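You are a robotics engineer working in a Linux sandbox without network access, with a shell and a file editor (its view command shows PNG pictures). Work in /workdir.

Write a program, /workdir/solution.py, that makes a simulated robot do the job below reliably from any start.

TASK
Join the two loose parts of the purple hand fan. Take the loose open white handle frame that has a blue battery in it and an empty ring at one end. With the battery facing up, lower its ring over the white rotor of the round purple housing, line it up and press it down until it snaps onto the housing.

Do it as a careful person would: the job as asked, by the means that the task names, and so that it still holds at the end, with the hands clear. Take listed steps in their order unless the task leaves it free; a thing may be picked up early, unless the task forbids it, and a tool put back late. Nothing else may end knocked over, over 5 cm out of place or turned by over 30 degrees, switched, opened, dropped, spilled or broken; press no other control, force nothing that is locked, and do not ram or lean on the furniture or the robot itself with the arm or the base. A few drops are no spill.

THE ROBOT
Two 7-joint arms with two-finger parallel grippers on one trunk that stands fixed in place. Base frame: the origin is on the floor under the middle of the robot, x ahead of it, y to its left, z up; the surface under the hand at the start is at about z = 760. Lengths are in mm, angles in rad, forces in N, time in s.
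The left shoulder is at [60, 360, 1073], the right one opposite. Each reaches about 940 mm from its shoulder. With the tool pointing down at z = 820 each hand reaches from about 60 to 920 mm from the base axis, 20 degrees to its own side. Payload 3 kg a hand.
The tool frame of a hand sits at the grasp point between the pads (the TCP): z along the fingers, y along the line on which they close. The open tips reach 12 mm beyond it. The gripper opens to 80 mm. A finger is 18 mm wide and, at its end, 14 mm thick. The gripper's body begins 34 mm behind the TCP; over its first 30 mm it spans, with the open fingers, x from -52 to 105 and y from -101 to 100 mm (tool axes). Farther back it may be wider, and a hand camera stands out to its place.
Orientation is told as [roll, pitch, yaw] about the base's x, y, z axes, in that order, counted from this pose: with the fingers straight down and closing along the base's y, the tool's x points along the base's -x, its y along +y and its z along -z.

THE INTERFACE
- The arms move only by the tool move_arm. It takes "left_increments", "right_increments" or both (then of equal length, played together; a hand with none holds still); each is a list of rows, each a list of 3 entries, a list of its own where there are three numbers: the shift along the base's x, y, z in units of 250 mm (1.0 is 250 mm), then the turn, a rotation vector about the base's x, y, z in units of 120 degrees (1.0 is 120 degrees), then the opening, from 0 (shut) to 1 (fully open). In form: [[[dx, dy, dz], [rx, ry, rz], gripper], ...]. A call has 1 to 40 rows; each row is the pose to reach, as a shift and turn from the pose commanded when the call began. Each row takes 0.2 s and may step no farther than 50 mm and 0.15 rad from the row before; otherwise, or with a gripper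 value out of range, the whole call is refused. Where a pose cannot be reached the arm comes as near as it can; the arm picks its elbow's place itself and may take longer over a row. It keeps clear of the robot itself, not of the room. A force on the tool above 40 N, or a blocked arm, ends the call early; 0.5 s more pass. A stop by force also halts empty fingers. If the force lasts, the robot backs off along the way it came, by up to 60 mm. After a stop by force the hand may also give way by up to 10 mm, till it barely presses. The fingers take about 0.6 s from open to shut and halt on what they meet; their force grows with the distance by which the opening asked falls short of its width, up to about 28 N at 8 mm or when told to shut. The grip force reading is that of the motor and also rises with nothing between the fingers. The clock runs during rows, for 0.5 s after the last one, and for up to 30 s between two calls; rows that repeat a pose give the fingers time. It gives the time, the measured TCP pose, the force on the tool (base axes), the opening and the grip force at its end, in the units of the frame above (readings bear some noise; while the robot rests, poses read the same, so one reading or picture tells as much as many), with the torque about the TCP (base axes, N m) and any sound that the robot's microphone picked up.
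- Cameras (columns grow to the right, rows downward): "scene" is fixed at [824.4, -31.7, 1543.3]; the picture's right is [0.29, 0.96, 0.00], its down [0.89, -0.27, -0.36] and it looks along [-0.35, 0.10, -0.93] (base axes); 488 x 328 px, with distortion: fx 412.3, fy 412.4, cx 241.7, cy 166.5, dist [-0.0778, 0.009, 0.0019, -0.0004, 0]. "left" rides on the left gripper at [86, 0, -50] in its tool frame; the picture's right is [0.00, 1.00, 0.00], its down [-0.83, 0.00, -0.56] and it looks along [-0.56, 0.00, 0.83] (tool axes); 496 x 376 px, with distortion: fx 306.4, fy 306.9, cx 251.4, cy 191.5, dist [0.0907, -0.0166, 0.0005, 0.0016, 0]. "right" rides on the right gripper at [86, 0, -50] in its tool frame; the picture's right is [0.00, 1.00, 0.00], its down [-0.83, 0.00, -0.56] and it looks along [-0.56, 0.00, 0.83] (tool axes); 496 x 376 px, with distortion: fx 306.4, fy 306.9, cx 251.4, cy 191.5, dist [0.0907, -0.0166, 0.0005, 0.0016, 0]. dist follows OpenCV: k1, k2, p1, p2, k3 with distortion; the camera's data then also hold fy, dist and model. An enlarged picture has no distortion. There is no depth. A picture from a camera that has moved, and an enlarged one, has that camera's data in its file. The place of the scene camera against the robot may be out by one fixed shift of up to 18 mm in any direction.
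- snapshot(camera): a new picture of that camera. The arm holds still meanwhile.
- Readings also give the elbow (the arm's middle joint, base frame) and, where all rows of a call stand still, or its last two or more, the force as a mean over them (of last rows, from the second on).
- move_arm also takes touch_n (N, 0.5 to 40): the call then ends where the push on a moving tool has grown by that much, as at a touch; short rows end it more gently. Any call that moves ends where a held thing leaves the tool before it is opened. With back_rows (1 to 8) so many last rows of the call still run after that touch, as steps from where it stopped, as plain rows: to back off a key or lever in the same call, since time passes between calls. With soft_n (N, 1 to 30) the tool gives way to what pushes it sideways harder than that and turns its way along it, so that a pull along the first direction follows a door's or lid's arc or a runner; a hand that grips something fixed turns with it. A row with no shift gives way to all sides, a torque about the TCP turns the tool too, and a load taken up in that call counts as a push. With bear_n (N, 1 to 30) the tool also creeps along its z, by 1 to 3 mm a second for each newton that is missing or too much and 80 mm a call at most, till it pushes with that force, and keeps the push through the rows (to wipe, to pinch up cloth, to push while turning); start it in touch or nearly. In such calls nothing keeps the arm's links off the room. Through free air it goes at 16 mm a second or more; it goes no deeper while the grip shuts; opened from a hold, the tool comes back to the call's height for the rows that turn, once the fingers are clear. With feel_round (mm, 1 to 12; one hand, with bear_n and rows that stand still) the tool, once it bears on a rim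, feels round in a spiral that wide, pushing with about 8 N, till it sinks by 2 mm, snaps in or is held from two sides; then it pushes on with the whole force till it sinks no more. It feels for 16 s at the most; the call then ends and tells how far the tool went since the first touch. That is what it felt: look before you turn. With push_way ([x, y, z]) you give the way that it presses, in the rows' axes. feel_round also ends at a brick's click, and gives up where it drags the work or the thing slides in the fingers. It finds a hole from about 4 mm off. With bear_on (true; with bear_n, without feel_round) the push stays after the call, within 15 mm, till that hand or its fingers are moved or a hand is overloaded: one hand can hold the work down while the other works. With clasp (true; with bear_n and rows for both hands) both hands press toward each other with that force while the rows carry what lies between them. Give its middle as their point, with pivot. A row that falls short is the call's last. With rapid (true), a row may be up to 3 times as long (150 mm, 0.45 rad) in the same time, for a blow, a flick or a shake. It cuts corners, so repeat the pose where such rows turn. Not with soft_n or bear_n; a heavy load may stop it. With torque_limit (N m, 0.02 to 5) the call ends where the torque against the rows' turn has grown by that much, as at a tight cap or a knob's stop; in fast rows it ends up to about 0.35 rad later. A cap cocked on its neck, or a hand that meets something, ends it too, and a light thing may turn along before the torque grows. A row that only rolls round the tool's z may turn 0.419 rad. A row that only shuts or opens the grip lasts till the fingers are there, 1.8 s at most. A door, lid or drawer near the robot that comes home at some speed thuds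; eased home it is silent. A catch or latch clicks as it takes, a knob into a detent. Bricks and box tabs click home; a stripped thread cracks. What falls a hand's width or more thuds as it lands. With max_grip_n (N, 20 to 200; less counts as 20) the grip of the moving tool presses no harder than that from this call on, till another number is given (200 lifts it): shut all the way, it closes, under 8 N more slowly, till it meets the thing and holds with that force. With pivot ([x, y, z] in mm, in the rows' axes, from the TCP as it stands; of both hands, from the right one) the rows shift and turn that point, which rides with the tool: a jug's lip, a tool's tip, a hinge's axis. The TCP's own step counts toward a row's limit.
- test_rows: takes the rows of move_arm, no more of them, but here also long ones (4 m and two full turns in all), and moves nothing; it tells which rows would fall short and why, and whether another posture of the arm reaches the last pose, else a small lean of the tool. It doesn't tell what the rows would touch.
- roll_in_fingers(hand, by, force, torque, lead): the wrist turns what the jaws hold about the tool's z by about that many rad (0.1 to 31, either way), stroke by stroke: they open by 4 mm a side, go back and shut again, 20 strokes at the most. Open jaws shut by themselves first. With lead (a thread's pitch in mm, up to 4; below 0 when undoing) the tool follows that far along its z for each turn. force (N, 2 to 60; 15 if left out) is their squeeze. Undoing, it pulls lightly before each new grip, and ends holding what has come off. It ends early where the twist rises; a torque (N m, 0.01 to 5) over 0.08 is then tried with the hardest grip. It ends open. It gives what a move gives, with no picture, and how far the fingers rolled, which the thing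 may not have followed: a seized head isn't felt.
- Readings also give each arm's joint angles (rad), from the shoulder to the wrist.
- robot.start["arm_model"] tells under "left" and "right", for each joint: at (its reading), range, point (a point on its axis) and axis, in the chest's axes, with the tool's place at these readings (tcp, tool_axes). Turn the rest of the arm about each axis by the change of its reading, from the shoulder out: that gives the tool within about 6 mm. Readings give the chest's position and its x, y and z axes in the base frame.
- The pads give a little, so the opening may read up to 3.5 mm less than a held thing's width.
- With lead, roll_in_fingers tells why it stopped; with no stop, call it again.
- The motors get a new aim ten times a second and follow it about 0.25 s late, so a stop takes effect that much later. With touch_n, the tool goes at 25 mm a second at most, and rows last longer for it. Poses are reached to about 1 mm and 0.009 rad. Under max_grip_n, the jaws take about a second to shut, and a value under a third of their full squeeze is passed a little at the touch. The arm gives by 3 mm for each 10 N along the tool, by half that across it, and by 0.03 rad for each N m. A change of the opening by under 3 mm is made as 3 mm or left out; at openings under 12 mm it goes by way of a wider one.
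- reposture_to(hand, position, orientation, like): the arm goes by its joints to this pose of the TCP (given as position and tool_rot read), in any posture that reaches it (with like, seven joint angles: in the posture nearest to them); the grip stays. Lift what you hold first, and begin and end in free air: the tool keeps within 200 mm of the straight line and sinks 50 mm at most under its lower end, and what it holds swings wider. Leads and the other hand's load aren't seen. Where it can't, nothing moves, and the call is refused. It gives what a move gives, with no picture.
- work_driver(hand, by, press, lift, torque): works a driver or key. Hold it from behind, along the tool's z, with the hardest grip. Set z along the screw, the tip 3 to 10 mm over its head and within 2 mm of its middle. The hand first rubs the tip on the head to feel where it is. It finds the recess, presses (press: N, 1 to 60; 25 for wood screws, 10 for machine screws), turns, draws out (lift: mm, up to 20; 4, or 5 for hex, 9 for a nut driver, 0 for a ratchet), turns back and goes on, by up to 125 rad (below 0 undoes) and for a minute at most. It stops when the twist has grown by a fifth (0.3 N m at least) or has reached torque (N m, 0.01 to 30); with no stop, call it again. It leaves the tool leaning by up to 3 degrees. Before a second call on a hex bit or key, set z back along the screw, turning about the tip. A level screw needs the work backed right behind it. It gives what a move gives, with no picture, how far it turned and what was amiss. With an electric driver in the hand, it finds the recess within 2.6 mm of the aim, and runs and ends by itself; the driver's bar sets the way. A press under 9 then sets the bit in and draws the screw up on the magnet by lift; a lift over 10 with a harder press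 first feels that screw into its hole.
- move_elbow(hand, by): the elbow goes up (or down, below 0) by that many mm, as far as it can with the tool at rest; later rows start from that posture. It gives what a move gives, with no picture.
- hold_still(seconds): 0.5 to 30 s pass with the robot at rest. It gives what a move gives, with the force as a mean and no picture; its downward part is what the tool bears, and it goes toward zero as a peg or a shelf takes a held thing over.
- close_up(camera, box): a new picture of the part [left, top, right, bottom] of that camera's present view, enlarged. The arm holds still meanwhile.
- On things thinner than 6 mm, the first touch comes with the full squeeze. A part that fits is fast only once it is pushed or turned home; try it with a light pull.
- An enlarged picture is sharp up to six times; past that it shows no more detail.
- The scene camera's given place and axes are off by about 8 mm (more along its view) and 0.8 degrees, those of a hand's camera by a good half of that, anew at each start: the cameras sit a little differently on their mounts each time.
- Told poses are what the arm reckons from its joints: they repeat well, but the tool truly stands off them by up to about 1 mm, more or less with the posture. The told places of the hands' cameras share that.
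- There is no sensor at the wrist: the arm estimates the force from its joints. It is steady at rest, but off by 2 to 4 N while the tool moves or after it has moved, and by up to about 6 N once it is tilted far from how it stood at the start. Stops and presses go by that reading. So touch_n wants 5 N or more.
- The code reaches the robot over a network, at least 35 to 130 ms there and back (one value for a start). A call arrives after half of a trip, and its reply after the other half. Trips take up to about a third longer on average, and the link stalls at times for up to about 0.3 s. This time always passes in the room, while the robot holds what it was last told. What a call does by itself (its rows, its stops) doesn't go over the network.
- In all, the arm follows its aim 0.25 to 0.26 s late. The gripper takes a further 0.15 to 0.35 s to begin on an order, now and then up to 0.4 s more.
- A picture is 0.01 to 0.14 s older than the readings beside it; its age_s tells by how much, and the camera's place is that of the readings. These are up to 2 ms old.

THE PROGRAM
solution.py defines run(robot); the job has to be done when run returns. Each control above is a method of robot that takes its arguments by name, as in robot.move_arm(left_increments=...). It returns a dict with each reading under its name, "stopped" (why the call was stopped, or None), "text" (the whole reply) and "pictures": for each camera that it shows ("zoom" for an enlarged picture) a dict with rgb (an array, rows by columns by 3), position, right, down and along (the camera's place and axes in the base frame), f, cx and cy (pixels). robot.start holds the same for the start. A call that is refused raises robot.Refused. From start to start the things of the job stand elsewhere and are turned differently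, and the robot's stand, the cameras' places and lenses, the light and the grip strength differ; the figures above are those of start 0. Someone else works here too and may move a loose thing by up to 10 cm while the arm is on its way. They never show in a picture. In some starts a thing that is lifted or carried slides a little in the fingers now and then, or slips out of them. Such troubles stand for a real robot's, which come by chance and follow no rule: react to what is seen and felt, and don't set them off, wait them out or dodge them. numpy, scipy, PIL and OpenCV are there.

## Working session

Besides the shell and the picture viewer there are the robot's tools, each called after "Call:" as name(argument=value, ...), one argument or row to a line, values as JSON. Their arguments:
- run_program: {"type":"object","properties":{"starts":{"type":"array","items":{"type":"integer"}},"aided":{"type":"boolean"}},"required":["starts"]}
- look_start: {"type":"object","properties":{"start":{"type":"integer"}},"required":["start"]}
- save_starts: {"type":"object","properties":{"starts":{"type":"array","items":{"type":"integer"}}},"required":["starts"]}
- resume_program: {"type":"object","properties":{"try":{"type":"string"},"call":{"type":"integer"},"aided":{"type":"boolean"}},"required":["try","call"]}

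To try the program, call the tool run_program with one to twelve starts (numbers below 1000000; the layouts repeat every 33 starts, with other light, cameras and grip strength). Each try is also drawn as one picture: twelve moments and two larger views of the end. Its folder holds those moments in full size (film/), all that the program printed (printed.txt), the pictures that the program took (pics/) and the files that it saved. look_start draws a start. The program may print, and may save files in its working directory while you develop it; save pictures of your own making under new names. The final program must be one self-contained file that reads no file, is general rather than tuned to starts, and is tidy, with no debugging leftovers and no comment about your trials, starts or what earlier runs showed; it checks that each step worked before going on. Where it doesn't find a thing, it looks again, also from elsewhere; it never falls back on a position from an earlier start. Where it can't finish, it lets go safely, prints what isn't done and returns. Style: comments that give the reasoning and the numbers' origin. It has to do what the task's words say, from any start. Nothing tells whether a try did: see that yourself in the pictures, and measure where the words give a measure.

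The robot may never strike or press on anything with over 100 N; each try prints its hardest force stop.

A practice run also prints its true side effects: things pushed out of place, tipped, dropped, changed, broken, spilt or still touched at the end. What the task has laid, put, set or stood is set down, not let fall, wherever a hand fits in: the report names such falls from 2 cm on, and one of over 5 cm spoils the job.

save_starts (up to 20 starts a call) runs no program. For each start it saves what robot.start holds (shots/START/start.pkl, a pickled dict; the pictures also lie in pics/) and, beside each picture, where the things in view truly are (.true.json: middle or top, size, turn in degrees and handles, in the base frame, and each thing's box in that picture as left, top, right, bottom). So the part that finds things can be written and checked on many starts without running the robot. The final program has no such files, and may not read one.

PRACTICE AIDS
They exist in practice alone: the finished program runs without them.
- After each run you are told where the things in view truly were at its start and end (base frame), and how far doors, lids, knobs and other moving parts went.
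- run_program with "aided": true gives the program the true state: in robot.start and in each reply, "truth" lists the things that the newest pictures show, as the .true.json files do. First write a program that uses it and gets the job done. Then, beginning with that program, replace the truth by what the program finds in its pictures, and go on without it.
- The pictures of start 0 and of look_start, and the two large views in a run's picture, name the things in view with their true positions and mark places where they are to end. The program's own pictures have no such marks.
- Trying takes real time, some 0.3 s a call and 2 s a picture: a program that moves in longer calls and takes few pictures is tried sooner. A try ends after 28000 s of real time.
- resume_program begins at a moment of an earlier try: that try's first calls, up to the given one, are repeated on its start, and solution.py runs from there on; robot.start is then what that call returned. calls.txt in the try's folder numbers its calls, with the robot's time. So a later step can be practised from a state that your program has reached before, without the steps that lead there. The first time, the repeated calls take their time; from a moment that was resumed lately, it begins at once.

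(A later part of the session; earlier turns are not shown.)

```bash
cd /workdir && cat dev/src/p4_arm.py dev/src/p5_map.py
```

```text
# ---------------------------------------------------------------------------------- the arms

TOOL_DOWN = np.diag([-1., 1., -1.])
CAMERA_AT = np.array([86., 0., -50.])          # in the tool's axes
CAMERA_SLANT = np.arctan2(0.5613, 0.8277)      # a pitch of this much makes it look straight down
CAMERA_AXES = np.array([[0, 1, 0], [-0.8277, 0, -0.5613], [-0.5613, 0, 0.8277]]).T
FINGER_TIP = 12.0


class Stance(namedtuple("Stance", "p yaw pitch")):
    """A pose of the hand. Its camera looks along yaw; pitch leans the wrist that way."""

    @property
    def pose(self):
        return Pose(self.p, turn("z", self.yaw) @ turn("y", self.pitch) @ TOOL_DOWN)

    def raised(self, mm):
        return self._replace(p=self.p + mm * UP)


def stance_of(pose):
    R = pose.R @ TOOL_DOWN
    return Stance(pose.p, np.arctan2(-R[0, 1], R[1, 1]), np.arctan2(-R[2, 0], R[2, 2]))


def looking_at(point, distance, yaw, pitch):
    """The stance that has the point in the middle of the hand camera's picture."""
    R = Stance(point, yaw, pitch).pose.R
    return Stance(point - R @ (CAMERA_AT + distance * CAMERA_AXES[:, 2]), yaw, pitch)


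def unit(vector):
    return vector / (np.linalg.norm(vector) + 1e-9)


def corner(a, b, opposite):
    """The angle between two sides of a triangle."""
    return np.arccos(np.clip((a * a + b * b - opposite * opposite) / (2 * a * b), -1, 1))


def between(a, b, share):
    return Stance(*(x + (y - x) * share for x, y in zip(a, b)))


def path_through(stances, stride):
    """Steps short enough for one row each, without the first stance."""
    path = []
    for a, b in zip(stances, stances[1:]):
        steps = max(np.linalg.norm(b.p - a.p) / stride, np.hypot(b.yaw - a.yaw, b.pitch - a.pitch) / 0.13)
        n = int(np.ceil(steps - 1e-6))
        path += [between(a, b, k / n) for k in range(1, n + 1)]
    return path or [stances[-1]]


class Arm:
    # From the arm model: shoulder to elbow and elbow to wrist, the angles of the links' axes to
    # these lines, and the wrist's offsets across and along the tool.
    UPPER, FORE, UPPER_ANGLE, FORE_ANGLE = 326.6, 392.8, 0.255, 0.212
    WRIST_ACROSS, WRIST_ALONG = 88.0, 207.0
    LONGEST = 713.0                            # a little short of the straight arm

    def __init__(self, robot, side):
        self.robot, self.side, self.reading = robot, side, robot.start
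        model = robot.start["arm_model"][side]
        chest = Pose(np.array(robot.start["chest position"]), np.array(robot.start["chest axes"]).T)
        self.shoulder = place(chest, model["point"][0])
        self.roll_range = model["range"][6]
        # One arm is the other's mirror image: its joints 1, 3, 5 and 7 count the other way round.
        self.sense = np.sign(model["axis"][0][2])
        self.opening = min(self.read("finger_gap"), 80.)
        self.heard_snap = False
        self.adopt_reading()

    def read(self, name):
        return self.reading[f"{self.side}_{name}"]

    @property
    def tool(self):
        R = Rotation.from_euler("xyz", self.read("tool_rot")).as_matrix() @ TOOL_DOWN
        return Pose(np.array(self.read("position"), float), R)

    def azimuth(self, point):
        return np.arctan2(*(point - self.shoulder)[1::-1])

    def adopt_reading(self):
        """After a stop the pose last commanded is about where the hand stands."""
        self.aim = stance_of(self.tool)
        near = self.azimuth(self.aim.p) - self.sense * self.read("joint angles")[6]
        self.aim = self.aim._replace(yaw=near + wrap(self.aim.yaw - near))
        self.commanded, self.settled = self.tool, False

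    def posture(self, stance):
        """With the elbow on top: the distance from shoulder to wrist, and the seven joints."""
        R = stance.pose.R
        flange = stance.p - self.WRIST_ALONG * R[:, 2]
        across = way(self.azimuth(flange))
        for _ in range(5):
            reach = flange - self.WRIST_ACROSS * across - self.shoulder
            stretch = np.linalg.norm(reach)
            rise = np.arcsin(reach[2] / stretch)
            slope = rise - corner(self.FORE, stretch, self.UPPER) - self.FORE_ANGLE
            forearm = np.cos(slope) * unit(reach * [1, 1, 0]) + np.sin(slope) * UP
            across = unit(forearm - forearm @ R[:, 2] * R[:, 2])
        upper = np.pi / 2 - rise - corner(self.UPPER, stretch, self.FORE) - self.UPPER_ANGLE
        elbow_axis, wrist_axis = np.cross(UP, forearm), np.cross(forearm, R[:, 2])
        twist = np.arctan2(np.cross(elbow_axis, wrist_axis) @ forearm, elbow_axis @ wrist_axis)
        middle = np.mean(self.roll_range)
        roll = middle + wrap(self.sense * np.arctan2(across @ R[:, 1], -across @ R[:, 0]) - middle)
        return stretch, [self.sense * np.arctan2(reach[1], reach[0]), upper, 0., np.pi / 2 - slope - upper,
                         self.sense * twist, np.arccos(forearm @ R[:, 2]), roll]

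    def strain(self, stance):
        """0 for an easy pose, more for an awkward one, infinite out of reach."""
        stretch, joints = self.posture(stance)
        # Each hand keeps to its side of the parked other one; a straight wrist turns wildly.
        if (stretch > self.LONGEST or stance.p[1] * np.sign(self.shoulder[1]) < -210
                or joints[5] < 0.3 or abs(joints[4]) > 1.4):
            return np.inf
        # Near the last joint's stop the elbow has to swing aside.
        at_stop = max(self.roll_range[0] + 0.1 - joints[6], joints[6] - self.roll_range[1] + 0.1, 0)
        return max(stretch - 695, 0) / 6 + 8 * at_stop + 10 * max(0.1 - joints[1], 0)

    def unwound(self, stance, sequel=None):
        """The same stance, its yaw counted so that the wrist's stop is not in the way to it or its sequel."""
        sequel = sequel or stance
        near = self.azimuth(sequel.p) - self.sense * self.posture(sequel)[1][6]
        return stance._replace(yaw=near + wrap(stance.yaw - near))

    def facing(self, stance):
        """The same stance, its yaw counted so that the hand turns to it the short way."""
        return stance._replace(yaw=self.aim.yaw + wrap(stance.yaw - self.aim.yaw))

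    def within_reach(self, stance):
        excess = self.posture(stance)[0] - self.LONGEST
        return stance._replace(p=stance.p - max(excess, 0) * way(self.azimuth(stance.p)))

    def route(self, goal, height):
        """Up to the height, across, and down to the goal."""
        start, end = (s.raised(max(height - s.p[2], 0)) for s in (self.aim, goal))
        via = [end]
        if abs(end.yaw - start.yaw) > 1:
            # A wide turn is made with the hand upright, which keeps the wrist bent.
            via = [between(start, end, k)._replace(pitch=0.) for k in (0.25, 0.75)] + via
        return [start, *[self.within_reach(s) for s in path_through([start] + via, 40)], goal]

    def travel(self, goal, height, **options):
        stop = self.move(*self.route(goal, height), **options)
        if stop:
            raise Trouble(f"the {self.side} arm stopped on its way: {stop}")
        if self.is_twisted() and self.strain(goal) < 0.5:
            self.reading = self.robot.move_elbow(hand=self.side, by=150)

    def is_twisted(self):
        """Whether the elbow has swung aside, where the posture above no longer holds."""
        return abs(self.read("joint angles")[2]) > 0.7

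    def reposture(self, stance):
        self.reading = self.robot.reposture_to(
            hand=self.side, position=list(stance.p), orientation=[0., stance.pitch, wrap(stance.yaw)],
            like=[float(angle) for angle in self.posture(stance)[1]])
        self.adopt_reading()

    def play(self, stances, opening, **options):
        rows = [[list((s.p - self.commanded.p) / 250),
                 list(Rotation.from_matrix(s.pose.R @ self.commanded.R.T).as_rotvec() / RAD(120)),
                 opening / 80] for s in stances]
        self.reading = self.robot.move_arm(**{self.side + "_increments": rows}, **options)
        self.opening, self.aim, self.commanded = opening, stances[-1], stances[-1].pose
        fell_short = "out of reach" in self.reading["text"]
        if self.reading["stopped"] or fell_short:
            self.adopt_reading()
        elif not self.settled and np.linalg.norm(self.read("ft_force")) < 3.5:
            # The reading at a stop is some mm off; the end of the next free move tells it exactly.
            if np.linalg.norm(self.tool.p - self.commanded.p) > 1:
                self.commanded = self.tool
            self.settled = True
        self.heard_snap |= "snap" in str(self.reading.get("heard"))
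        return self.reading["stopped"] or ("out of reach" if fell_short else None)

    def feel_round(self, width, force):
        """Feel for the way in under a light push, then push home with the force."""
        self.play([self.aim] * 3, self.opening, feel_round=width, bear_n=force, push_way=[0, 0, -1])
        self.adopt_reading()

    def move(self, *stances, opening=None, stride=45., **options):
        """Go through the stances; returns why the arm stopped early, or None."""
        path = path_through((self.aim, *stances), stride)
        path.append(path[-1])                     # the arm follows late, so the last row is repeated
        for k in range(0, len(path), 20):         # 20 rows stay within half a turn
            stop = self.play(path[k:k + 20], self.opening if opening is None else opening, **options)
            if stop:
                return stop
        return None
# ------------------------------------------------------------------ what stands on the table

STEREO_CELL = 1.5
LOWEST = 7.0                      # anything lower is lost in the map's noise
TALLEST = 70.0                    # a whole fan, the tallest thing near the parts


def stereo_points(views, table):
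    """Points of the things in the first view, from views taken side by side and looking down.

    The pictures are laid flat on the table; whatever stands above it then appears shifted from
    one to the next, by more the higher it is. Only outlines and patterns give points.
    """
    eye = views[0].camera.p
    grid = level_grid(eye, 300, STEREO_CELL, table)
    size = grid.shape[1::-1]
    flats = [view.lay_flat(grid) for view in views]
    detail = [cv2.GaussianBlur(rgb, (0, 0), 0.7) - cv2.GaussianBlur(rgb, (0, 0), 3) for rgb, _ in flats]
    usable = [ndimage.binary_erosion(known, iterations=5).astype(np.float32) for _, known in flats]
    # Even steps in that shift, from the floor to about 130 mm over the table.
    shifts = np.arange(-0.68, 0.5, 0.0125)
    costs = []
    for shift in shifts:
        height = (eye[2] - table) * shift / (1 + shift)
        total, count = 0, 1e-3
        for view, image, ok in zip(views[1:], detail[1:], usable[1:]):
            other = view.camera.p
            near, far = (1 - height / (e[2] - table) for e in (eye, other))
            origin = other + (eye + (grid[0, 0] - eye) * near - other) / far
            offset = (origin - grid[0, 0]) / STEREO_CELL
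            warp = np.array([[near / far, 0, offset[0]], [0, near / far, offset[1]]])
            image, ok = (cv2.warpAffine(a, warp, size, flags=cv2.INTER_LINEAR | cv2.WARP_INVERSE_MAP)
                         for a in (image, ok))
            total = total + ok * cv2.transform(cv2.absdiff(image, detail[0]), np.ones((1, 3)))
            count = count + ok
        costs.append(np.where(count > 1.9, cv2.GaussianBlur(total, (0, 0), 1.7), np.inf))
    costs = np.array(costs)
    best = np.clip(costs.argmin(0), 1, len(shifts) - 2)
    before, least, after = (np.minimum(np.take_along_axis(costs, best[None] + k, 0)[0], 1e6) for k in (-1, 0, 1))
    costs[np.abs(np.arange(len(shifts))[:, None, None] - best) <= 4] = np.inf
    rival = costs.min(0)
    sure = (usable[0] > 0) & (np.maximum(before, after) < 1e6) & np.isfinite(rival) & (rival > 1.35 * least + 2)
    fine = np.clip((before - after) / (2 * (before - 2 * least + after) + 1e-6), -0.5, 0.5)
    shift = shifts[best] + 0.0125 * fine
    # A true surface has neighbours at its height; a chance match has not.
    agree = sum(np.roll(sure, d, (0, 1)) & (np.abs(np.roll(shift, d, (0, 1)) - shift) < 0.02)
                for d in np.ndindex(5, 5) for d in [(d[0] - 2, d[1] - 2)])
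    # The motor's red lead is limp and belongs to the housing.
    red, blue = tints(flats[0][0])
    lead = ndimage.binary_dilation((red > 0.1) & (red > blue + 0.2), iterations=4)
    # The mat beside an outline borrows its shift, so it is left out.
    keep = sure & (agree >= 12) & ~lead & ~is_mat(*flats[0])
    return eye + (grid[keep] - eye) / (1 + shift[keep, None])


def is_mat(rgb, known):
    """The green of the table's mat; a sheen pales it but keeps its hue."""
    hue, saturation, _ = cv2.split(cv2.cvtColor(cv2.GaussianBlur(rgb, (0, 0), 0.6) / 255, cv2.COLOR_RGB2HSV))
    greenish = known & (np.abs(hue - 150) < 32) & (saturation > 0.12)
    return greenish & (np.abs(hue - np.median(hue[greenish])) < 22) if greenish.any() else greenish


class TableMap:
    """Heights over the table, where its mat is bare, and how far it reaches; without the parts."""
    CELL = 2.0

    def __init__(self, surveys, table, housing, frame):
        self.table = table
        self.grid = level_grid((650, 0), (550, 900), self.CELL, table)
        self.heights = np.zeros(self.grid.shape[:2], np.float32)
        self.bare = np.zeros(self.grid.shape[:2], bool)
        measured = np.zeros_like(self.bare)
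        for views in surveys:
            points = stereo_points(views, table)
            np.maximum.at(self.heights, self.cells(points), points[:, 2] - table)
            flats = [view.lay_flat(self.grid) for view in views]
            self.bare |= np.any([is_mat(*flat) for flat in flats], 0)
            measured |= ndimage.binary_erosion(np.all([known for _, known in flats], 0), iterations=8)
        # Nothing tall floats over bare mat: such a point is a chance match.
        self.heights[(self.heights > 22) & (ndimage.uniform_filter(self.bare * 1., 9) > 0.9)] = 0
        self.heights = np.minimum(self.heights, TALLEST)
        own = ndimage.distance_transform_edt(self.parts(housing, frame) == 0) * self.CELL < 12
        self.heights[own] = 0
        # So is a raised speck that stands alone; even a wire loop gives more cells than that.
        raised = self.heights >= LOWEST
        labels, _ = ndimage.label(ndimage.binary_dilation(raised, iterations=3))
        self.heights[raised & (np.bincount(labels.ravel(), raised.ravel()) < 20)[labels]] = 0
        self.bare |= own & self.mat_outline()
        self.inside = ndimage.distance_transform_edt(self.mat_outline()) * self.CELL
        unknown = ndimage.binary_opening(~measured & ~self.bare & (self.inside > 8), iterations=2)
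        self.heights[unknown], self.unknown = TALLEST, self.grid[unknown]
        # Thin things that stick out of a tall one, like a fan's wire loop, count as part of it.
        near_tall = ndimage.distance_transform_edt(self.heights < 16) * self.CELL < 30
        self.heights = np.maximum(self.heights, 12 * (near_tall & ~self.bare & (self.heights > 3)))

    def mat_outline(self):
        labels, _ = ndimage.label(ndimage.binary_opening(self.bare, iterations=4))
        large = (np.bincount(labels.ravel()) > 1500)[labels] & (labels > 0)
        mask = np.zeros(self.bare.shape, np.uint8)
        if large.any():
            cv2.fillConvexPoly(mask, cv2.convexHull(cv2.findNonZero(large.astype(np.uint8))), 1)
        return mask > 0

    def cells(self, points):
        index = np.round((points - self.grid[0, 0]) / self.CELL).astype(int)
        return tuple(np.clip(index[..., k], 0, n - 1) for k, n in zip((1, 0), self.heights.shape))

    def parts(self, housing=None, frame=None):
        """Heights of the two parts alone."""
        heights = np.zeros_like(self.heights)
        shapes = [(frame, circle(RING_OUT, 0), RING_Z),
                  (frame, block([0, TAIL], [-WALL_OUT, WALL_OUT], [0]), BATTERY_Z),
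                  (housing, circle(RIM_OUT, 0), RIM_Z), (housing, circle(ROTOR_R, 0), ROTOR_Z)]
        for pose, corners, top in shapes:
            if pose is not None:
                rows, columns = self.cells(place(pose, corners))
                cv2.fillConvexPoly(heights, cv2.convexHull(np.stack([columns, rows], 1).astype(np.int32)), top)
        return heights

    def obstacles(self, margin, housing=None, frame=None):
        """A function that tells how deep the worst of some points lies in something."""
        reach = 2 * int(margin / self.CELL) + 1
        heights = cv2.dilate(np.maximum(self.heights, self.parts(housing, frame)),
                             cv2.getStructuringElement(cv2.MORPH_ELLIPSE, (reach, reach)))
        heights[heights < LOWEST] = -np.inf
        return lambda points: np.max(heights[self.cells(points)] + self.table - points[..., 2], -1)
```

```bash
cd /workdir && cat dev/src/p2_coarse.py dev/src/p3_fit.py
```

```text
# ------------------------------------------------------------- rough search, seen from above

SEARCH_CELL = 2.0


def around(image, radius):
    """For every cell, the image's values at 16 places on a circle round it."""
    shifts = circle(radius / SEARCH_CELL, 0, np.arange(16) * np.pi / 8)
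    return np.array([cv2.warpAffine(image, np.array([[1, 0, -x], [0, 1, -y]]), image.shape[::-1])
                     for x, y, _ in shifts])


def blur(image, mm):
    return cv2.GaussianBlur(image, (0, 0), mm / SEARCH_CELL)


def peaks(score, least):
    """The best cells, each at least 20 mm from a better one."""
    found = []
    score = score.copy()
    while len(found) < 8 and score.max() > least:
        row, column = np.unravel_index(score.argmax(), score.shape)
        found.append((float(score[row, column]), (row, column)))
        cv2.circle(score, (int(column), int(row)), int(20 / SEARCH_CELL), 0, -1)
    return found


def housing_guesses(view, middle, half, table):
    """(score, pose) of white rotors that stand in a darker, purple ring on the green mat."""
    lift = 32                                     # between the rim and the rotor's top
    grid = level_grid(middle, half, SEARCH_CELL, table + lift)
    rgb, known = view.lay_flat(grid)
    rgb *= known[..., None]
    light = rgb.mean(-1)
    red, blue = tints(rgb)
    core, core_red, core_blue = blur(light, 7) + 1, blur(red, 7), blur(blue, 7)
    gap = 1 - np.sort(around(light, 23), 0)[11] / core
    beyond = 1 - np.sort(around(light, 37), 0)[11] / core
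    # Colours are judged against the rotor's, which cancels the camera's cast.
    bluer = around(blue, 25).mean(0) - core_blue
    redder = around(red, 25).mean(0) - core_red
    green = np.minimum(core_red - around(red, 44) - 0.12, core_blue - around(blue, 44) + 0.05)
    mat = np.sort(green, 0)[10]
    score = (np.clip(gap, 0, 1) * ramp(beyond, 0.1, 0.3) * ramp(bluer, 0, 0.12)
             * ramp(redder, -0.25, -0.08) * ramp(mat, -0.06, 0.02) * ramp(core, 70, 140)
             * ramp(-np.hypot(core_red, core_blue), -0.35, -0.2))
    return [(value, Pose(grid[at] - lift * UP, np.eye(3))) for value, at in peaks(score, 0.03)]


def blueness(rgb):
    """About 1.5 on the battery, near 0 on white and purple, below 0 on the mat."""
    red, blue = tints(rgb)
    return np.minimum(blue - red, 3 * blue)


def frame_guesses(view, middle, half, table):
    """(score, pose) of white rings with green inside that have a blue battery beside them."""
    grid = level_grid(middle, half, SEARCH_CELL, table + RING_Z)
    rgb, known = view.lay_flat(grid)
    rgb *= known[..., None]
    light = rgb.mean(-1)
    red, blue = tints(rgb)
    darker = np.maximum(blur(light, 7), around(light, 34))
    contrast = np.clip(1 - darker / (around(light, 25) + 1), -0.1, 0.5).mean(0)
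    score = contrast * ramp(-blur(red + blue, 7), 0.05, 0.2)

    angles = RAD(np.arange(0, 360, 2))
    along = np.arange(BATTERY_FROM + 6, BATTERY_TO - 5, 4)
    strips = [block(along, ys, [0]) for ys in ([-5, 0, 5], [-17, -15], [15, 17])]
    guesses = []
    for value, at in peaks(score, 0.15):
        lines = [grid[at] + np.array([strip @ turn("z", a).T for a in angles]) for strip in strips]
        core, left, right = (blueness(view.lay_flat(points)[0]).mean(1) for points in lines)
        battery = core - np.maximum(np.maximum(left, right), 0)
        k = battery.argmax()
        if battery[k] > 0.25:
            guesses.append((value * ramp(battery[k], 0, 0.8),
                            Pose(grid[at] - RING_Z * UP, turn("z", angles[k]))))
    return sorted(guesses, key=lambda guess: -guess[0])


def frame_by_battery(view, last, half, table):
    """A frame within half of its last pose, found by its blue bar however it leans; or None.

    Gives the pose as if it lay flat and, in case it stands on its side, the side (+1 or -1 along
    y) to which its floor faces. That is where the white wall shows beside the bar.
    """
    middle = place(last, [BATTERY_MIDDLE, 0, 0])
    grid = level_grid(middle, half, 1, table + BATTERY_Z)
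    rgb, known = view.lay_flat(grid)
    blue = blueness(rgb) * known
    bars = []
    # The ground beyond the table is blue as well, but paler.
    for least in (0.5, 0.8, 1.1, 1.4):
        mask = cv2.morphologyEx((blue > least).astype(np.uint8), cv2.MORPH_CLOSE, np.ones((3, 3)))
        mask = cv2.morphologyEx(mask, cv2.MORPH_OPEN, np.ones((3, 3)))
        for outline in cv2.findContours(mask, cv2.RETR_LIST, cv2.CHAIN_APPROX_SIMPLE)[0]:
            centre, (a, b), angle = cv2.minAreaRect(outline)
            if 52 < max(a, b) < 75 and 3 < min(a, b) < 28 and cv2.contourArea(outline) > 0.65 * a * b:
                bars.append((grid[0, 0] + [*centre, 0], min(a, b), RAD(angle + 90 * (b > a))))
        if bars:
            break
    else:
        return None
    centre, width, angle = min(bars, key=lambda bar: np.linalg.norm(bar[0] - middle))
    # A fall turns the frame by less than a quarter turn, which tells ring from tail.
    bar = Pose(centre, turn("z", heading(last) + wrap(2 * (angle - heading(last))) / 2))
    beside = block(np.arange(-30, 31, 3), width / 2 + np.array([3, 5, 7]), [0])
    side = max((1, -1), key=lambda k: view.lay_flat(place(bar, k * beside)[None])[0].min(-1).mean())
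    origin = [-BATTERY_MIDDLE, side * max(BATTERY_Z - width - 2, 0) / 2, -BATTERY_Z]
    return Pose(place(bar, origin), bar.R), side
# ------------------------------------------------------------------- fitting outlines closely
# Both parts have narrow, level top faces that are lighter than what lies beside them. An edge
# model has rows (point, outward), where outward leads from such a face across its edge.

def arc_edge(r, z, outward, *spans):
    """Arcs given in degrees from the part's x axis, on both of its sides."""
    angles = RAD(np.concatenate([np.arange(a, b, 3.) for a, b in spans]))
    angles = np.r_[angles, -angles]
    return np.stack([circle(r, z, angles), circle(outward, 0, angles)], 1)


def side_edge(xs, y, z, outward):
    """Lines along the part's x axis, on both of its sides."""
    return np.array([[[x, side * y, z], [0, side * outward, 0]] for x in xs for side in (1, -1)], float)


RIM_EDGES = np.concatenate([arc_edge(RIM_IN, RIM_Z, -1, (44, 180)), arc_edge(RIM_OUT, RIM_Z, 1, (44, 180))])
NOTCH_EDGES = np.array([[r * way(side * NOTCH_HALF) + RIM_Z * UP, way(side * (NOTCH_HALF - np.pi / 2))]
                        for r in np.linspace(RIM_IN + 0.6, RIM_OUT - 0.4, 6) for side in (1, -1)])
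HOUSING_EDGES = np.concatenate([RIM_EDGES, NOTCH_EDGES])
RING_EDGES = np.concatenate([arc_edge(RING_IN, RING_Z, -1, (22, 180)),
                             arc_edge(RING_STEP, RING_Z, 1, (18, 34), (80, 122), (152, 176)),
                             arc_edge(RING_OUT, RING_Z, 1, (44, 54), (129, 143))])
WALL_XS = np.r_[28:42:3, 52:95:3]              # clips widen the walls between these stretches
FRAME_EDGES = np.concatenate([arc_edge(RING_IN, RING_Z, -1, (22, 180)), side_edge(WALL_XS, WALL_OUT, WALL_Z, 1),
                              side_edge(WALL_XS, WALL_IN, WALL_Z, -1)])
LEDGE_EDGES = arc_edge(RING_OUT, LEDGE_Z, 1, (60, 180))

Fit = namedtuple("Fit", "pose share count")   # share of the count of visible points that fit


def nudge(pose, step, pivot):
    """The pose shifted by step[:3] and turned by step[3:] about pivot, all in its own axes."""
    R = Rotation.from_rotvec(step[3:6]).as_matrix()
    return chain(pose, Pose(step[:3] + pivot - R @ pivot, R))


def lightness(view, sigma):
    """Red plus blue: high on white and on purple, low on the green mat."""
    return cv2.GaussianBlur(view.rgb[..., 0] + view.rgb[..., 2], (0, 0), sigma) + 20


def pixels_per_mm(view, point):
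    return view.focal[0] / ((point - view.camera.p) @ view.camera.R[:, 2])


def edge_contrast(view, light, points, outward):
    """How much lighter it is just inside than just outside (0 where unseen); any shape."""
    inside, outside = (view.project(points + k * outward).reshape(len(points), -1, 2) for k in (-0.9, 0.9))
    a, b = view.sample(light, inside), view.sample(light, outside)
    seen = np.minimum(view.sample(view.clear, inside), view.sample(view.clear, outside)) > 0.99
    return (np.clip((a - b) / (a + b + 1), -0.15, 0.15) * seen).reshape(points.shape[:-1])


def search_pose(view, edges, pose, spans):
    """The best of all shifts (up to spans[:3]) and turns (spans[3:]) about the top face."""
    edges = edges[::max(1, len(edges) // 90) | 1]
    pivot = edges[0, 0] * UP
    light = lightness(view, 0.4 * pixels_per_mm(view, place(pose, pivot)) + 0.3)
    strides = (1.0, 1.0, 2.0, RAD(3), RAD(3), RAD(1))
    ticks = [np.linspace(-s, s, 2 * int(np.ceil(s / d)) + 1) for s, d in zip(spans, strides)]
    shifts = block(*ticks[:3])
    best = (-np.inf, pose)
    for angles in block(*ticks[3:]):
        turned = nudge(pose, np.r_[0, 0, 0, angles], pivot)
        points = place(turned, edges[:, 0]) + (shifts @ pose.R.T)[:, None]
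        score = edge_contrast(view, light, points, edges[:, 1] @ turned.R.T).sum(1) - np.abs(angles).sum() / 5
        if score.max() > best[0]:
            best = (score.max(), Pose(turned.p + pose.R @ shifts[score.argmax()], turned.R))
    return best[1]


def find_edges(view, light, pose, edges, reach):
    """Per model point: its pixel, the edge's normal, how far off the real edge is, and if found."""
    points, outward = place(pose, edges[:, 0]), edges[:, 1] @ pose.R.T
    pixels = view.project(points)
    tangent = view.project(points + 0.1 * np.cross(pose.R[:, 2], outward)) - pixels
    tangent /= np.linalg.norm(tangent, axis=1, keepdims=True) + 1e-9
    normal = tangent[:, ::-1] * [-1, 1]               # seen from above, this points outward
    offsets = np.linspace(-reach - 1, reach + 1, 8 * int(reach + 1) + 1)
    spacing = offsets[1] - offsets[0]
    line = pixels[:, None] + offsets[:, None] * normal[:, None]
    profile = sum(view.sample(light, line + k * tangent[:, None]) for k in (-1, 0, 1))
    drop = -ndimage.gaussian_filter1d(profile, 0.4 / spacing, 1, order=1) / spacing
    drop /= profile.max(1, keepdims=True) + 1
    is_peak = (drop[:, 1:-1] >= drop[:, :-2]) & (drop[:, 1:-1] > drop[:, 2:])
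    k = np.argmax(is_peak * drop[:, 1:-1] * np.exp(-(offsets[1:-1] / reach) ** 2), 1) + 1
    rows = np.arange(len(k))
    before, at, after = drop[rows, k - 1], drop[rows, k], drop[rows, k + 1]
    offset = offsets[k] + spacing * np.clip((before - after) / (2 * (before - 2 * at + after) - 1e-9), -1, 1)
    return pixels, normal, offset, is_peak[rows, k - 1] & (at > 0.012)


def fit_pose(view, edges, pose, spread, expected=None):
    """Robust least squares on the edges; spread is how far the pose may be from the expected."""
    pivot = edges[0, 0] * UP
    expected = expected or pose
    scale = pixels_per_mm(view, place(pose, pivot))
    light = lightness(view, max(0.6, 0.15 * scale))
    points, outward = place(pose, edges[:, 0]), edges[:, 1] @ pose.R.T
    edges = edges[view.sees(points - outward) & view.sees(points + 1.5 * outward)]
    if len(edges) < 30:
        return Fit(pose, 0., len(edges))
    off = chain(inverse(expected), pose)
    # The seventh unknown: by how many pixels light faces look wider than they are.
    step = np.r_[place(off, pivot) - pivot, Rotation.from_matrix(off.R).as_rotvec(), 0]
    stiffness = np.diag(1 / np.square([*spread, 0.4]))
    for reach in (1.2, 1.0, 0.7, 0.5, 0.4, 0.4):
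        reach = max(reach * scale, 1.5)
        pose = nudge(expected, step, pivot)
        pixels, normal, offset, found = find_edges(view, light, pose, edges, reach)
        slopes = np.array([np.sum((view.project(place(nudge(expected, step + 1e-4 * d, pivot), edges[:, 0]))
                                   - pixels) * normal, 1) / 1e-4 + d[6] for d in np.eye(7)]).T
        offset -= step[6]
        change = np.zeros(7)
        for _ in range(4):
            miss = offset - slopes @ change
            # Neighbouring points err alike, so each counts as if it were 0.6 mm uncertain.
            weight = found / (1 + (2.5 * miss / reach) ** 2) / (0.6 * scale) ** 2
            change = np.linalg.solve(slopes.T * weight @ slopes + stiffness,
                                     slopes.T * weight @ offset - stiffness @ step)
        step = step + change
    fitting = found & (np.abs(offset - slopes @ change) < max(0.25 * scale, 0.7))
    return Fit(nudge(expected, step, pivot), fitting.mean(), len(edges))


def past_rotor(view, housing, edges):
    """The edges that the rotor does not hide from this camera."""
    eye = place(inverse(housing), view.camera.p)
    points = edges[:, 0]
    free = np.ones(len(edges), bool)
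    # Toward its top the blades are narrow and mostly leave the view free.
    for z, radius in np.linspace((RIM_Z, ROTOR_R + 2), (ROTOR_Z, ROTOR_R - 5), 5):
        crossing = points + (eye - points) * ((z - points[:, 2]) / (eye[2] - points[:, 2]))[:, None]
        free &= np.hypot(crossing[:, 0], crossing[:, 1]) > radius
    return edges[free]


def search_notch(view, guess, shift):
    """From straight above: the place and turn at which the rim fits, and the sill in its notch."""
    light = lightness(view, 0.4 * pixels_per_mm(view, guess.p) + 0.3)
    angles = RAD(np.arange(0, 360, 4))
    across = np.arange(-shift - 2, shift + 2.5)
    places = guess.p + block(across, across, np.arange(-shift, shift + 1, 2))
    outer, inner, sill = (edge_contrast(view, light, places[:, None] + circle(r, z, angles), circle(out, 0, angles))
                          for r, z, out in ((RIM_OUT, RIM_Z, 1), (RIM_IN, RIM_Z, -1), (RIM_OUT, SILL_Z, 1)))
    rim = outer + inner / 2
    width = int(2 * NOTCH_HALF / angles[1]) | 1
    score = rim.sum(1, keepdims=True) + width * ndimage.uniform_filter1d(sill - rim, width, 1, mode="wrap")
    at, k = np.unravel_index(score.argmax(), score.shape)
    return Pose(places[at], turn("z", angles[k]))


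def fit_housing(view, guess, shift, notch_known):
    """The standing housing, up to shift from the guess; None if it is not there."""
    if notch_known:
        pose = search_pose(view, past_rotor(view, guess, RIM_EDGES), guess, (shift + 2, shift + 2, shift, 0, 0, 0))
    else:
        pose = search_notch(view, guess, shift)
    edges, spread = past_rotor(view, pose, HOUSING_EDGES), (shift, shift, shift, 0.003, 0.003, 0.05)
    pose = fit_pose(view, edges, pose, spread, Pose(guess.p, pose.R)).pose
    pose = search_pose(view, NOTCH_EDGES, pose, (0, 0, 0, 0, 0, RAD(8)))
    fit = fit_pose(view, edges, pose, spread, Pose(guess.p, pose.R))
    return fit if fit.share > 0.62 and fit.count > 45 else None


def fit_frame(view, guess, shift, tilt, edges=None):
    """The frame, up to shift and tilt from the guess; None if it is not there."""
    if edges is None:
        # The ledge round the ring is its outline, except where its side faces the camera.
        sight = unit(place(inverse(guess), view.camera.p))
        edges = np.concatenate([FRAME_EDGES, LEDGE_EDGES[LEDGE_EDGES[:, 1] @ sight < 0.2]])
    pose = search_pose(view, edges, guess, (shift + 2, shift + 2, shift, 0, tilt, RAD(3)))
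    fit = fit_pose(view, edges, pose, (shift, shift, shift, 0.003 + tilt / 2, 0.003 + tilt, 0.05), guess)
    return fit if fit.share > 0.5 and fit.count > 80 else None


def fit_held_frame(view, guess):
    """The ring in front of the camera. The jaws let it slide and tip, but not roll or swing."""
    spread = (5, 3, 5, 0.01, 0.1, 0.01)
    fit = fit_pose(view, RING_EDGES, guess, spread)
    for spans in ((4, 3, 4, 0, RAD(3), 0), (12, 1, 24, 0, RAD(21), 0)):
        if fit.share < 0.75:
            other = fit_pose(view, RING_EDGES, search_pose(view, RING_EDGES, guess, spans), spread)
            fit = max(fit, other, key=lambda f: f.share * f.count)
    return fit if fit.share > 0.5 and fit.count > 80 else None


class Mounts:
    """How the hand cameras truly sit and how high the table is, from all sightings so far.

    A part that stands still must come out at one place from every side. That is linear in the
    cameras' small shifts and turns, the table's height and the places of the parts.
    """

    def __init__(self):
        self.offsets = {"left": np.zeros(6), "right": np.zeros(6)}
        self.table = TABLE_Z
        self.sightings = []

    def correct(self, view):
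        view.camera = nudge(view.told, self.offsets[view.side], np.zeros(3))
        return view

    def knows(self, side):
        return any(seen[0][0] == side for seen in self.sightings)

    def margin(self, side):
        """How far off a part may seem in this hand's pictures: three times the told error at first."""
        return 7 if self.knows(side) else 15

    def learn(self, views, poses, height):
        """Take in one part's poses as fitted in several views; height is that of its top face."""
        self.sightings.append([(view.side, view.told, place(inverse(view.camera), pose.p + height * UP), height)
                               for view, pose in zip(views, poses)])
        n = 13 + 2 * len(self.sightings)
        # Told errors of a hand camera: about 4.5 mm, more along its view, and 0.45 degrees.
        errors = [3.5, 3.5, 5.5, 0.005, 0.005, 0.005]
        rows = [np.eye(13, n) / np.r_[errors, errors, 1.][:, None]]
        values = [np.zeros(13)]
        for k, seen in enumerate(self.sightings):
            for side, told, point, top in seen:
                row = np.zeros((3, n))
                at = 6 * (side == "right")
                row[:, at:at + 6] = np.hstack([-np.eye(3), np.cross(np.eye(3), point)])
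                row[:, [13 + 2 * k, 14 + 2 * k, 12]] = told.R.T
                # Distance comes from apparent size and is less sure than direction.
                distance = np.linalg.norm(point)
                ray = np.outer(point, point) / distance ** 2
                weight = (np.eye(3) - ray) / 0.4 + ray / (0.3 + 0.004 * distance)
                rows.append(weight @ row)
                values.append(weight @ (point + (told.p - (TABLE_Z + top) * UP) @ told.R))
        rows, values = np.vstack(rows), np.concatenate(values)
        solution = np.linalg.lstsq(rows, values, rcond=None)[0]
        if np.abs(rows @ solution - values)[-3 * len(views):].max() > 5:
            self.sightings.pop()
            raise Trouble("a part moved between two pictures")
        self.offsets = {"left": solution[:6], "right": solution[6:12]}
        self.table = TABLE_Z + solution[12]
        yaws = np.array([heading(chain(chain(self.correct_told(view), inverse(view.camera)), pose))
                         for view, pose in zip(views, poses)])
        return Pose(np.r_[solution[-2:], self.table], turn("z", np.angle(np.exp(1j * yaws).sum())))

    def correct_told(self, view):
        return nudge(view.told, self.offsets[view.side], np.zeros(3))
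```

```bash
cd /workdir && cat dev/x_debug.py dev/build.sh dev/t_plans.py dev/summ.py dev/lg.sh; ls
```

```text
# ---- DEBUG wrappers (dev only)
import pickle as _pk, time as _time
np.set_printoptions(precision=2,suppress=True,linewidth=200)
_LOG=[]; _T0=_time.process_time()
def _show(P): return np.r_[P.p,np.degrees(Rotation.from_matrix(P.R).as_euler('xyz'))]
_f=open('log.txt','w')
def _log(*a):
    print(*a,file=_f); _f.flush()
def _pv(v):
    d=dict(v.__dict__); d['rgb']=d['rgb'].astype('u1'); d['clear']=d['clear']>0; d['told']=tuple(d['told']); d['camera']=tuple(d['camera']); return d
def _wrapfit(name):
    g=globals()[name]
    def w(view,guess,*a,**k):
        r=g(view,guess,*a,**k)
        _log('  ',name,'guess',_show(guess),'->',r and (_show(r.pose),round(float(r.share),2),r.count))
        _LOG.append((name,_pv(view),tuple(guess),a,r and (tuple(r.pose),r.share,r.count)))
        return r
    globals()[name]=w
for _n in ('fit_housing','fit_frame','fit_held_frame'): _wrapfit(_n)
_LAST={}
_fb=frame_by_battery
def frame_by_battery(view,last,half,table):
    r=_fb(view,last,half,table); _log('   battery',r and (_show(r[0]),r[1])); _LOG.append(('battery',_pv(view),tuple(last),(half,table),r and (tuple(r[0]),r[1],0))); return r
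def _wrapm(cls,name,post=None):
    g=getattr(cls,name)
    def w(self,*a,**k):
        if not post: _log(name,'t',_LAST.get('t'),'cpu',round(_time.process_time()-_T0))
        r=g(self,*a,**k)
        if post: post(self,r,*a,**k)
        return r
    setattr(cls,name,w)
for _n in ('look_round','survey','inspect_housing','shift_housing','pick_frame','put_frame_down','seat_ring','line_up','let_go','press_ring','clear_hands','carry','pass_frame_on','seat_again','recover_frame','lay_frame_flat','lower_ring','see_frame_on_housing'): _wrapm(Job,_n)
def _truth(rep):
    return ' '.join(f"{t['name'][:5]}{t['centre']}/{t['yaw']}/{t['tilt']}" for t in rep.get('truth') or [] if t['name'] in ('motor housing',) or (t['name']=='handle frame' and t['centre'][0]<870 and abs(t['centre'][0]-879)>2))
def _pplay(self,r,stances,opening,**k):
    _LAST['t']=self.reading['time']; j=_LAST.get('job')
    _log('     move',self.side[0],len(stances),stances[-1].p,np.degrees(stances[-1][1:]),'err',self.tool.p-stances[-1].p,'F',self.read('ft_force'),'gap',self.read('finger_gap'),'q3',self.read('joint angles')[2],'q7',self.read('joint angles')[6],r or '',self.reading.get('heard') or '',
         ('ring-h',_show(chain(inverse(j.housing),j.carried()))) if j and j.in_hand and np.linalg.norm((j.carried().p-j.housing.p)[:2])<10 else '',_truth(self.reading))
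    if 'feel_round' in k: _log('  FEEL',self.reading['text'][:400])
    if r=='out of reach': _log([l for l in self.reading['text'].split('\n') if 'out of reach' in l])
_wrapm(Arm,'play',_pplay)
_wrapm(Mounts,'learn',lambda s,r,*a:_log('   learn',_show(r),'L',s.offsets['left']*[1,1,1,57,57,57],'R',s.offsets['right']*[1,1,1,57,57,57],'table',round(s.table,2)))
def _pplan(s,r,home):
    _log('  PLAN',r and (round(float(r.cost),1),r.hold.arm.side,round(np.degrees(r.hold.lean)),r.direct,r.shift and (r.shift.arm.side,r.shift.path[-1].p-r.shift.path[0].p,round(np.degrees(r.shift.path[-1].yaw-r.shift.path[0].yaw)),round(np.degrees(r.shift.grip.pitch)))),'room',s.room_cost(s.housing))
    j=_LAST['job']; _LOG.append(('plan',[[_pv(x) for x in v.views] for v in j.surveys],j.table,tuple(s.housing),s.frame and tuple(s.frame),tuple(home)))
_wrapm(Planner,'plan',_pplan)
_wrapm(Planner,'resting_place',lambda s,r,*a:_log('  REST',r[0] and (_show(r[0]),r[1].arm.side,round(np.degrees(r[1].lean)),r[1].at)))
_wrapm(Job,'housing_comes_along',lambda s,r:_log('  ALONG',r))
_wrapm(Job,'__init__',lambda s,r,*a:_LAST.update(job=s))
_run=run
def run(robot):
    try: _run(robot)
    finally:
        _log('end t',_LAST.get('t'),'cpu',round(_time.process_time()-_T0)); _pk.dump(_LOG,open('log.pkl','wb'))
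#!/bin/bash
# usage: build.sh [extra files]  -> solution.py
cd /workdir; python - "$@" <<'P'
import glob,sys
parts=sorted(glob.glob('dev/src/p[0-9]_*.py'))+sys.argv[1:]
open('solution.py','w').write('\n\n'.join(open(f).read().rstrip('\n')+'\n' for f in parts))
P
python -m py_compile solution.py && wc -l solution.py
exec(open('dev/lib.py').read())
import time
from multiprocessing import Pool
def one(d):
    out=[]
    E=[e for e in pickle.load(open(d+'/log.pkl','rb')) if e[0]=='plan']
    if not E: return d+' no plan'
    sv,table,h,f,home=unplan(E[0]); M=TableMap(sv,table,h,f)
    r=FakeRobot(int(d.split('start')[1])%33); arms=[Arm(r,'left'),Arm(r,'right')]
    t=time.process_time(); s=os.path.basename(d); home=h
    for _ in range(4):
        P=Planner(arms,M,h,f); p=P.plan(home)
        if p is None: s+=' NOPLAN'; break
        if p.shift:
            a,b=p.shift.path[0],p.shift.path[-1]; h=Pose(np.r_[b.p[:2],table],turn('z',b.yaw-a.yaw)@h.R)
            s+=f' shift({p.shift.arm.side[0]},{np.linalg.norm(b.p-a.p):.0f}mm,{np.degrees(b.yaw-a.yaw):.0f}deg,c{p.cost:.0f})'
        elif not p.direct:
            spot,hold=P.resting_place(f,RIM_OUT+15,P.picking_holds()[:6],P.seating_holds(h)[:6])
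            if spot is None: s+=' NOREST'; break
            s+=f' relay({hold.arm.side[0]}{np.degrees(hold.lean):.0f}@{hold.at:.0f},{np.linalg.norm(spot.p-f.p):.0f}mm,{np.degrees(wrap(heading(spot)-heading(f))):.0f}deg)'; f=spot
        else: s+=f' join({p.hold.arm.side[0]}{np.degrees(p.hold.lean):.0f},c{p.cost:.0f},room{P.room_cost(h)})'; break
    return s+f' {time.process_time()-t:.1f}s'
ds=[d for a in sys.argv[1:] for d in sorted(glob.glob('/workdir/runs/%s'%a))]
with Pool(4) as p:
    for l in p.imap(one,ds): print(l)
import sys,glob,re,os
a,b=int(sys.argv[1]),int(sys.argv[2])
for d in sorted(glob.glob('/workdir/runs/*_start*')):
    n=int(os.path.basename(d).split('_')[0])
    if not a<=n<=b or not os.path.exists(d+'/log.txt'): continue
    T=open(d+'/log.txt').read().split('\n')
    steps=''.join({'look_round':'|L','survey':'','inspect_housing':'i','shift_housing':'SHIFT','pick_frame':'p','put_frame_down':'d','seat_ring':'S','line_up':'u','let_go':'g','press_ring':'P','clear_hands':'c','pass_frame_on':'RELAY','seat_again':'AGAIN','recover_frame':'|R','lay_frame_flat':'FLAT','see_frame_on_housing':'v'}.get(l.split(' ')[0],'') for l in T)
    plans=[re.sub(r'np\.|array|_| +(?=[ \]])','',l.strip()[5:]) for l in T if 'PLAN' in l]
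    sh={}
    for l in T:
        m=re.match(r'\s+(fit_\w+) .*-> (None|.*, ([0-9.]+), (\d+)\))',l)
        if m: sh.setdefault(m[1][4:],[]).append(float(m[3]) if m[3] else -1)
    print(os.path.basename(d),steps,plans[0] if plans else '',{k:min(v) for k,v in sh.items()},T[-2])
    for l in T:
        if 'out of reach' in l and 'move' in l: print('     OOR',l[:80])
#!/bin/bash
# lg.sh RUNDIR  -> compact log
sed 's/array//g; s/np\.//g; s/  */ /g; s/motor\[[^ ]* [^ ]* [^ ]*//; s/ F \[[^]]*\]//; s/ err \[[^]]*\]//; s/; the commanded pose is now the measured one//' /workdir/runs/$1/log.txt
__pycache__
dev
pics
runs
shots
solution.py
start0
```

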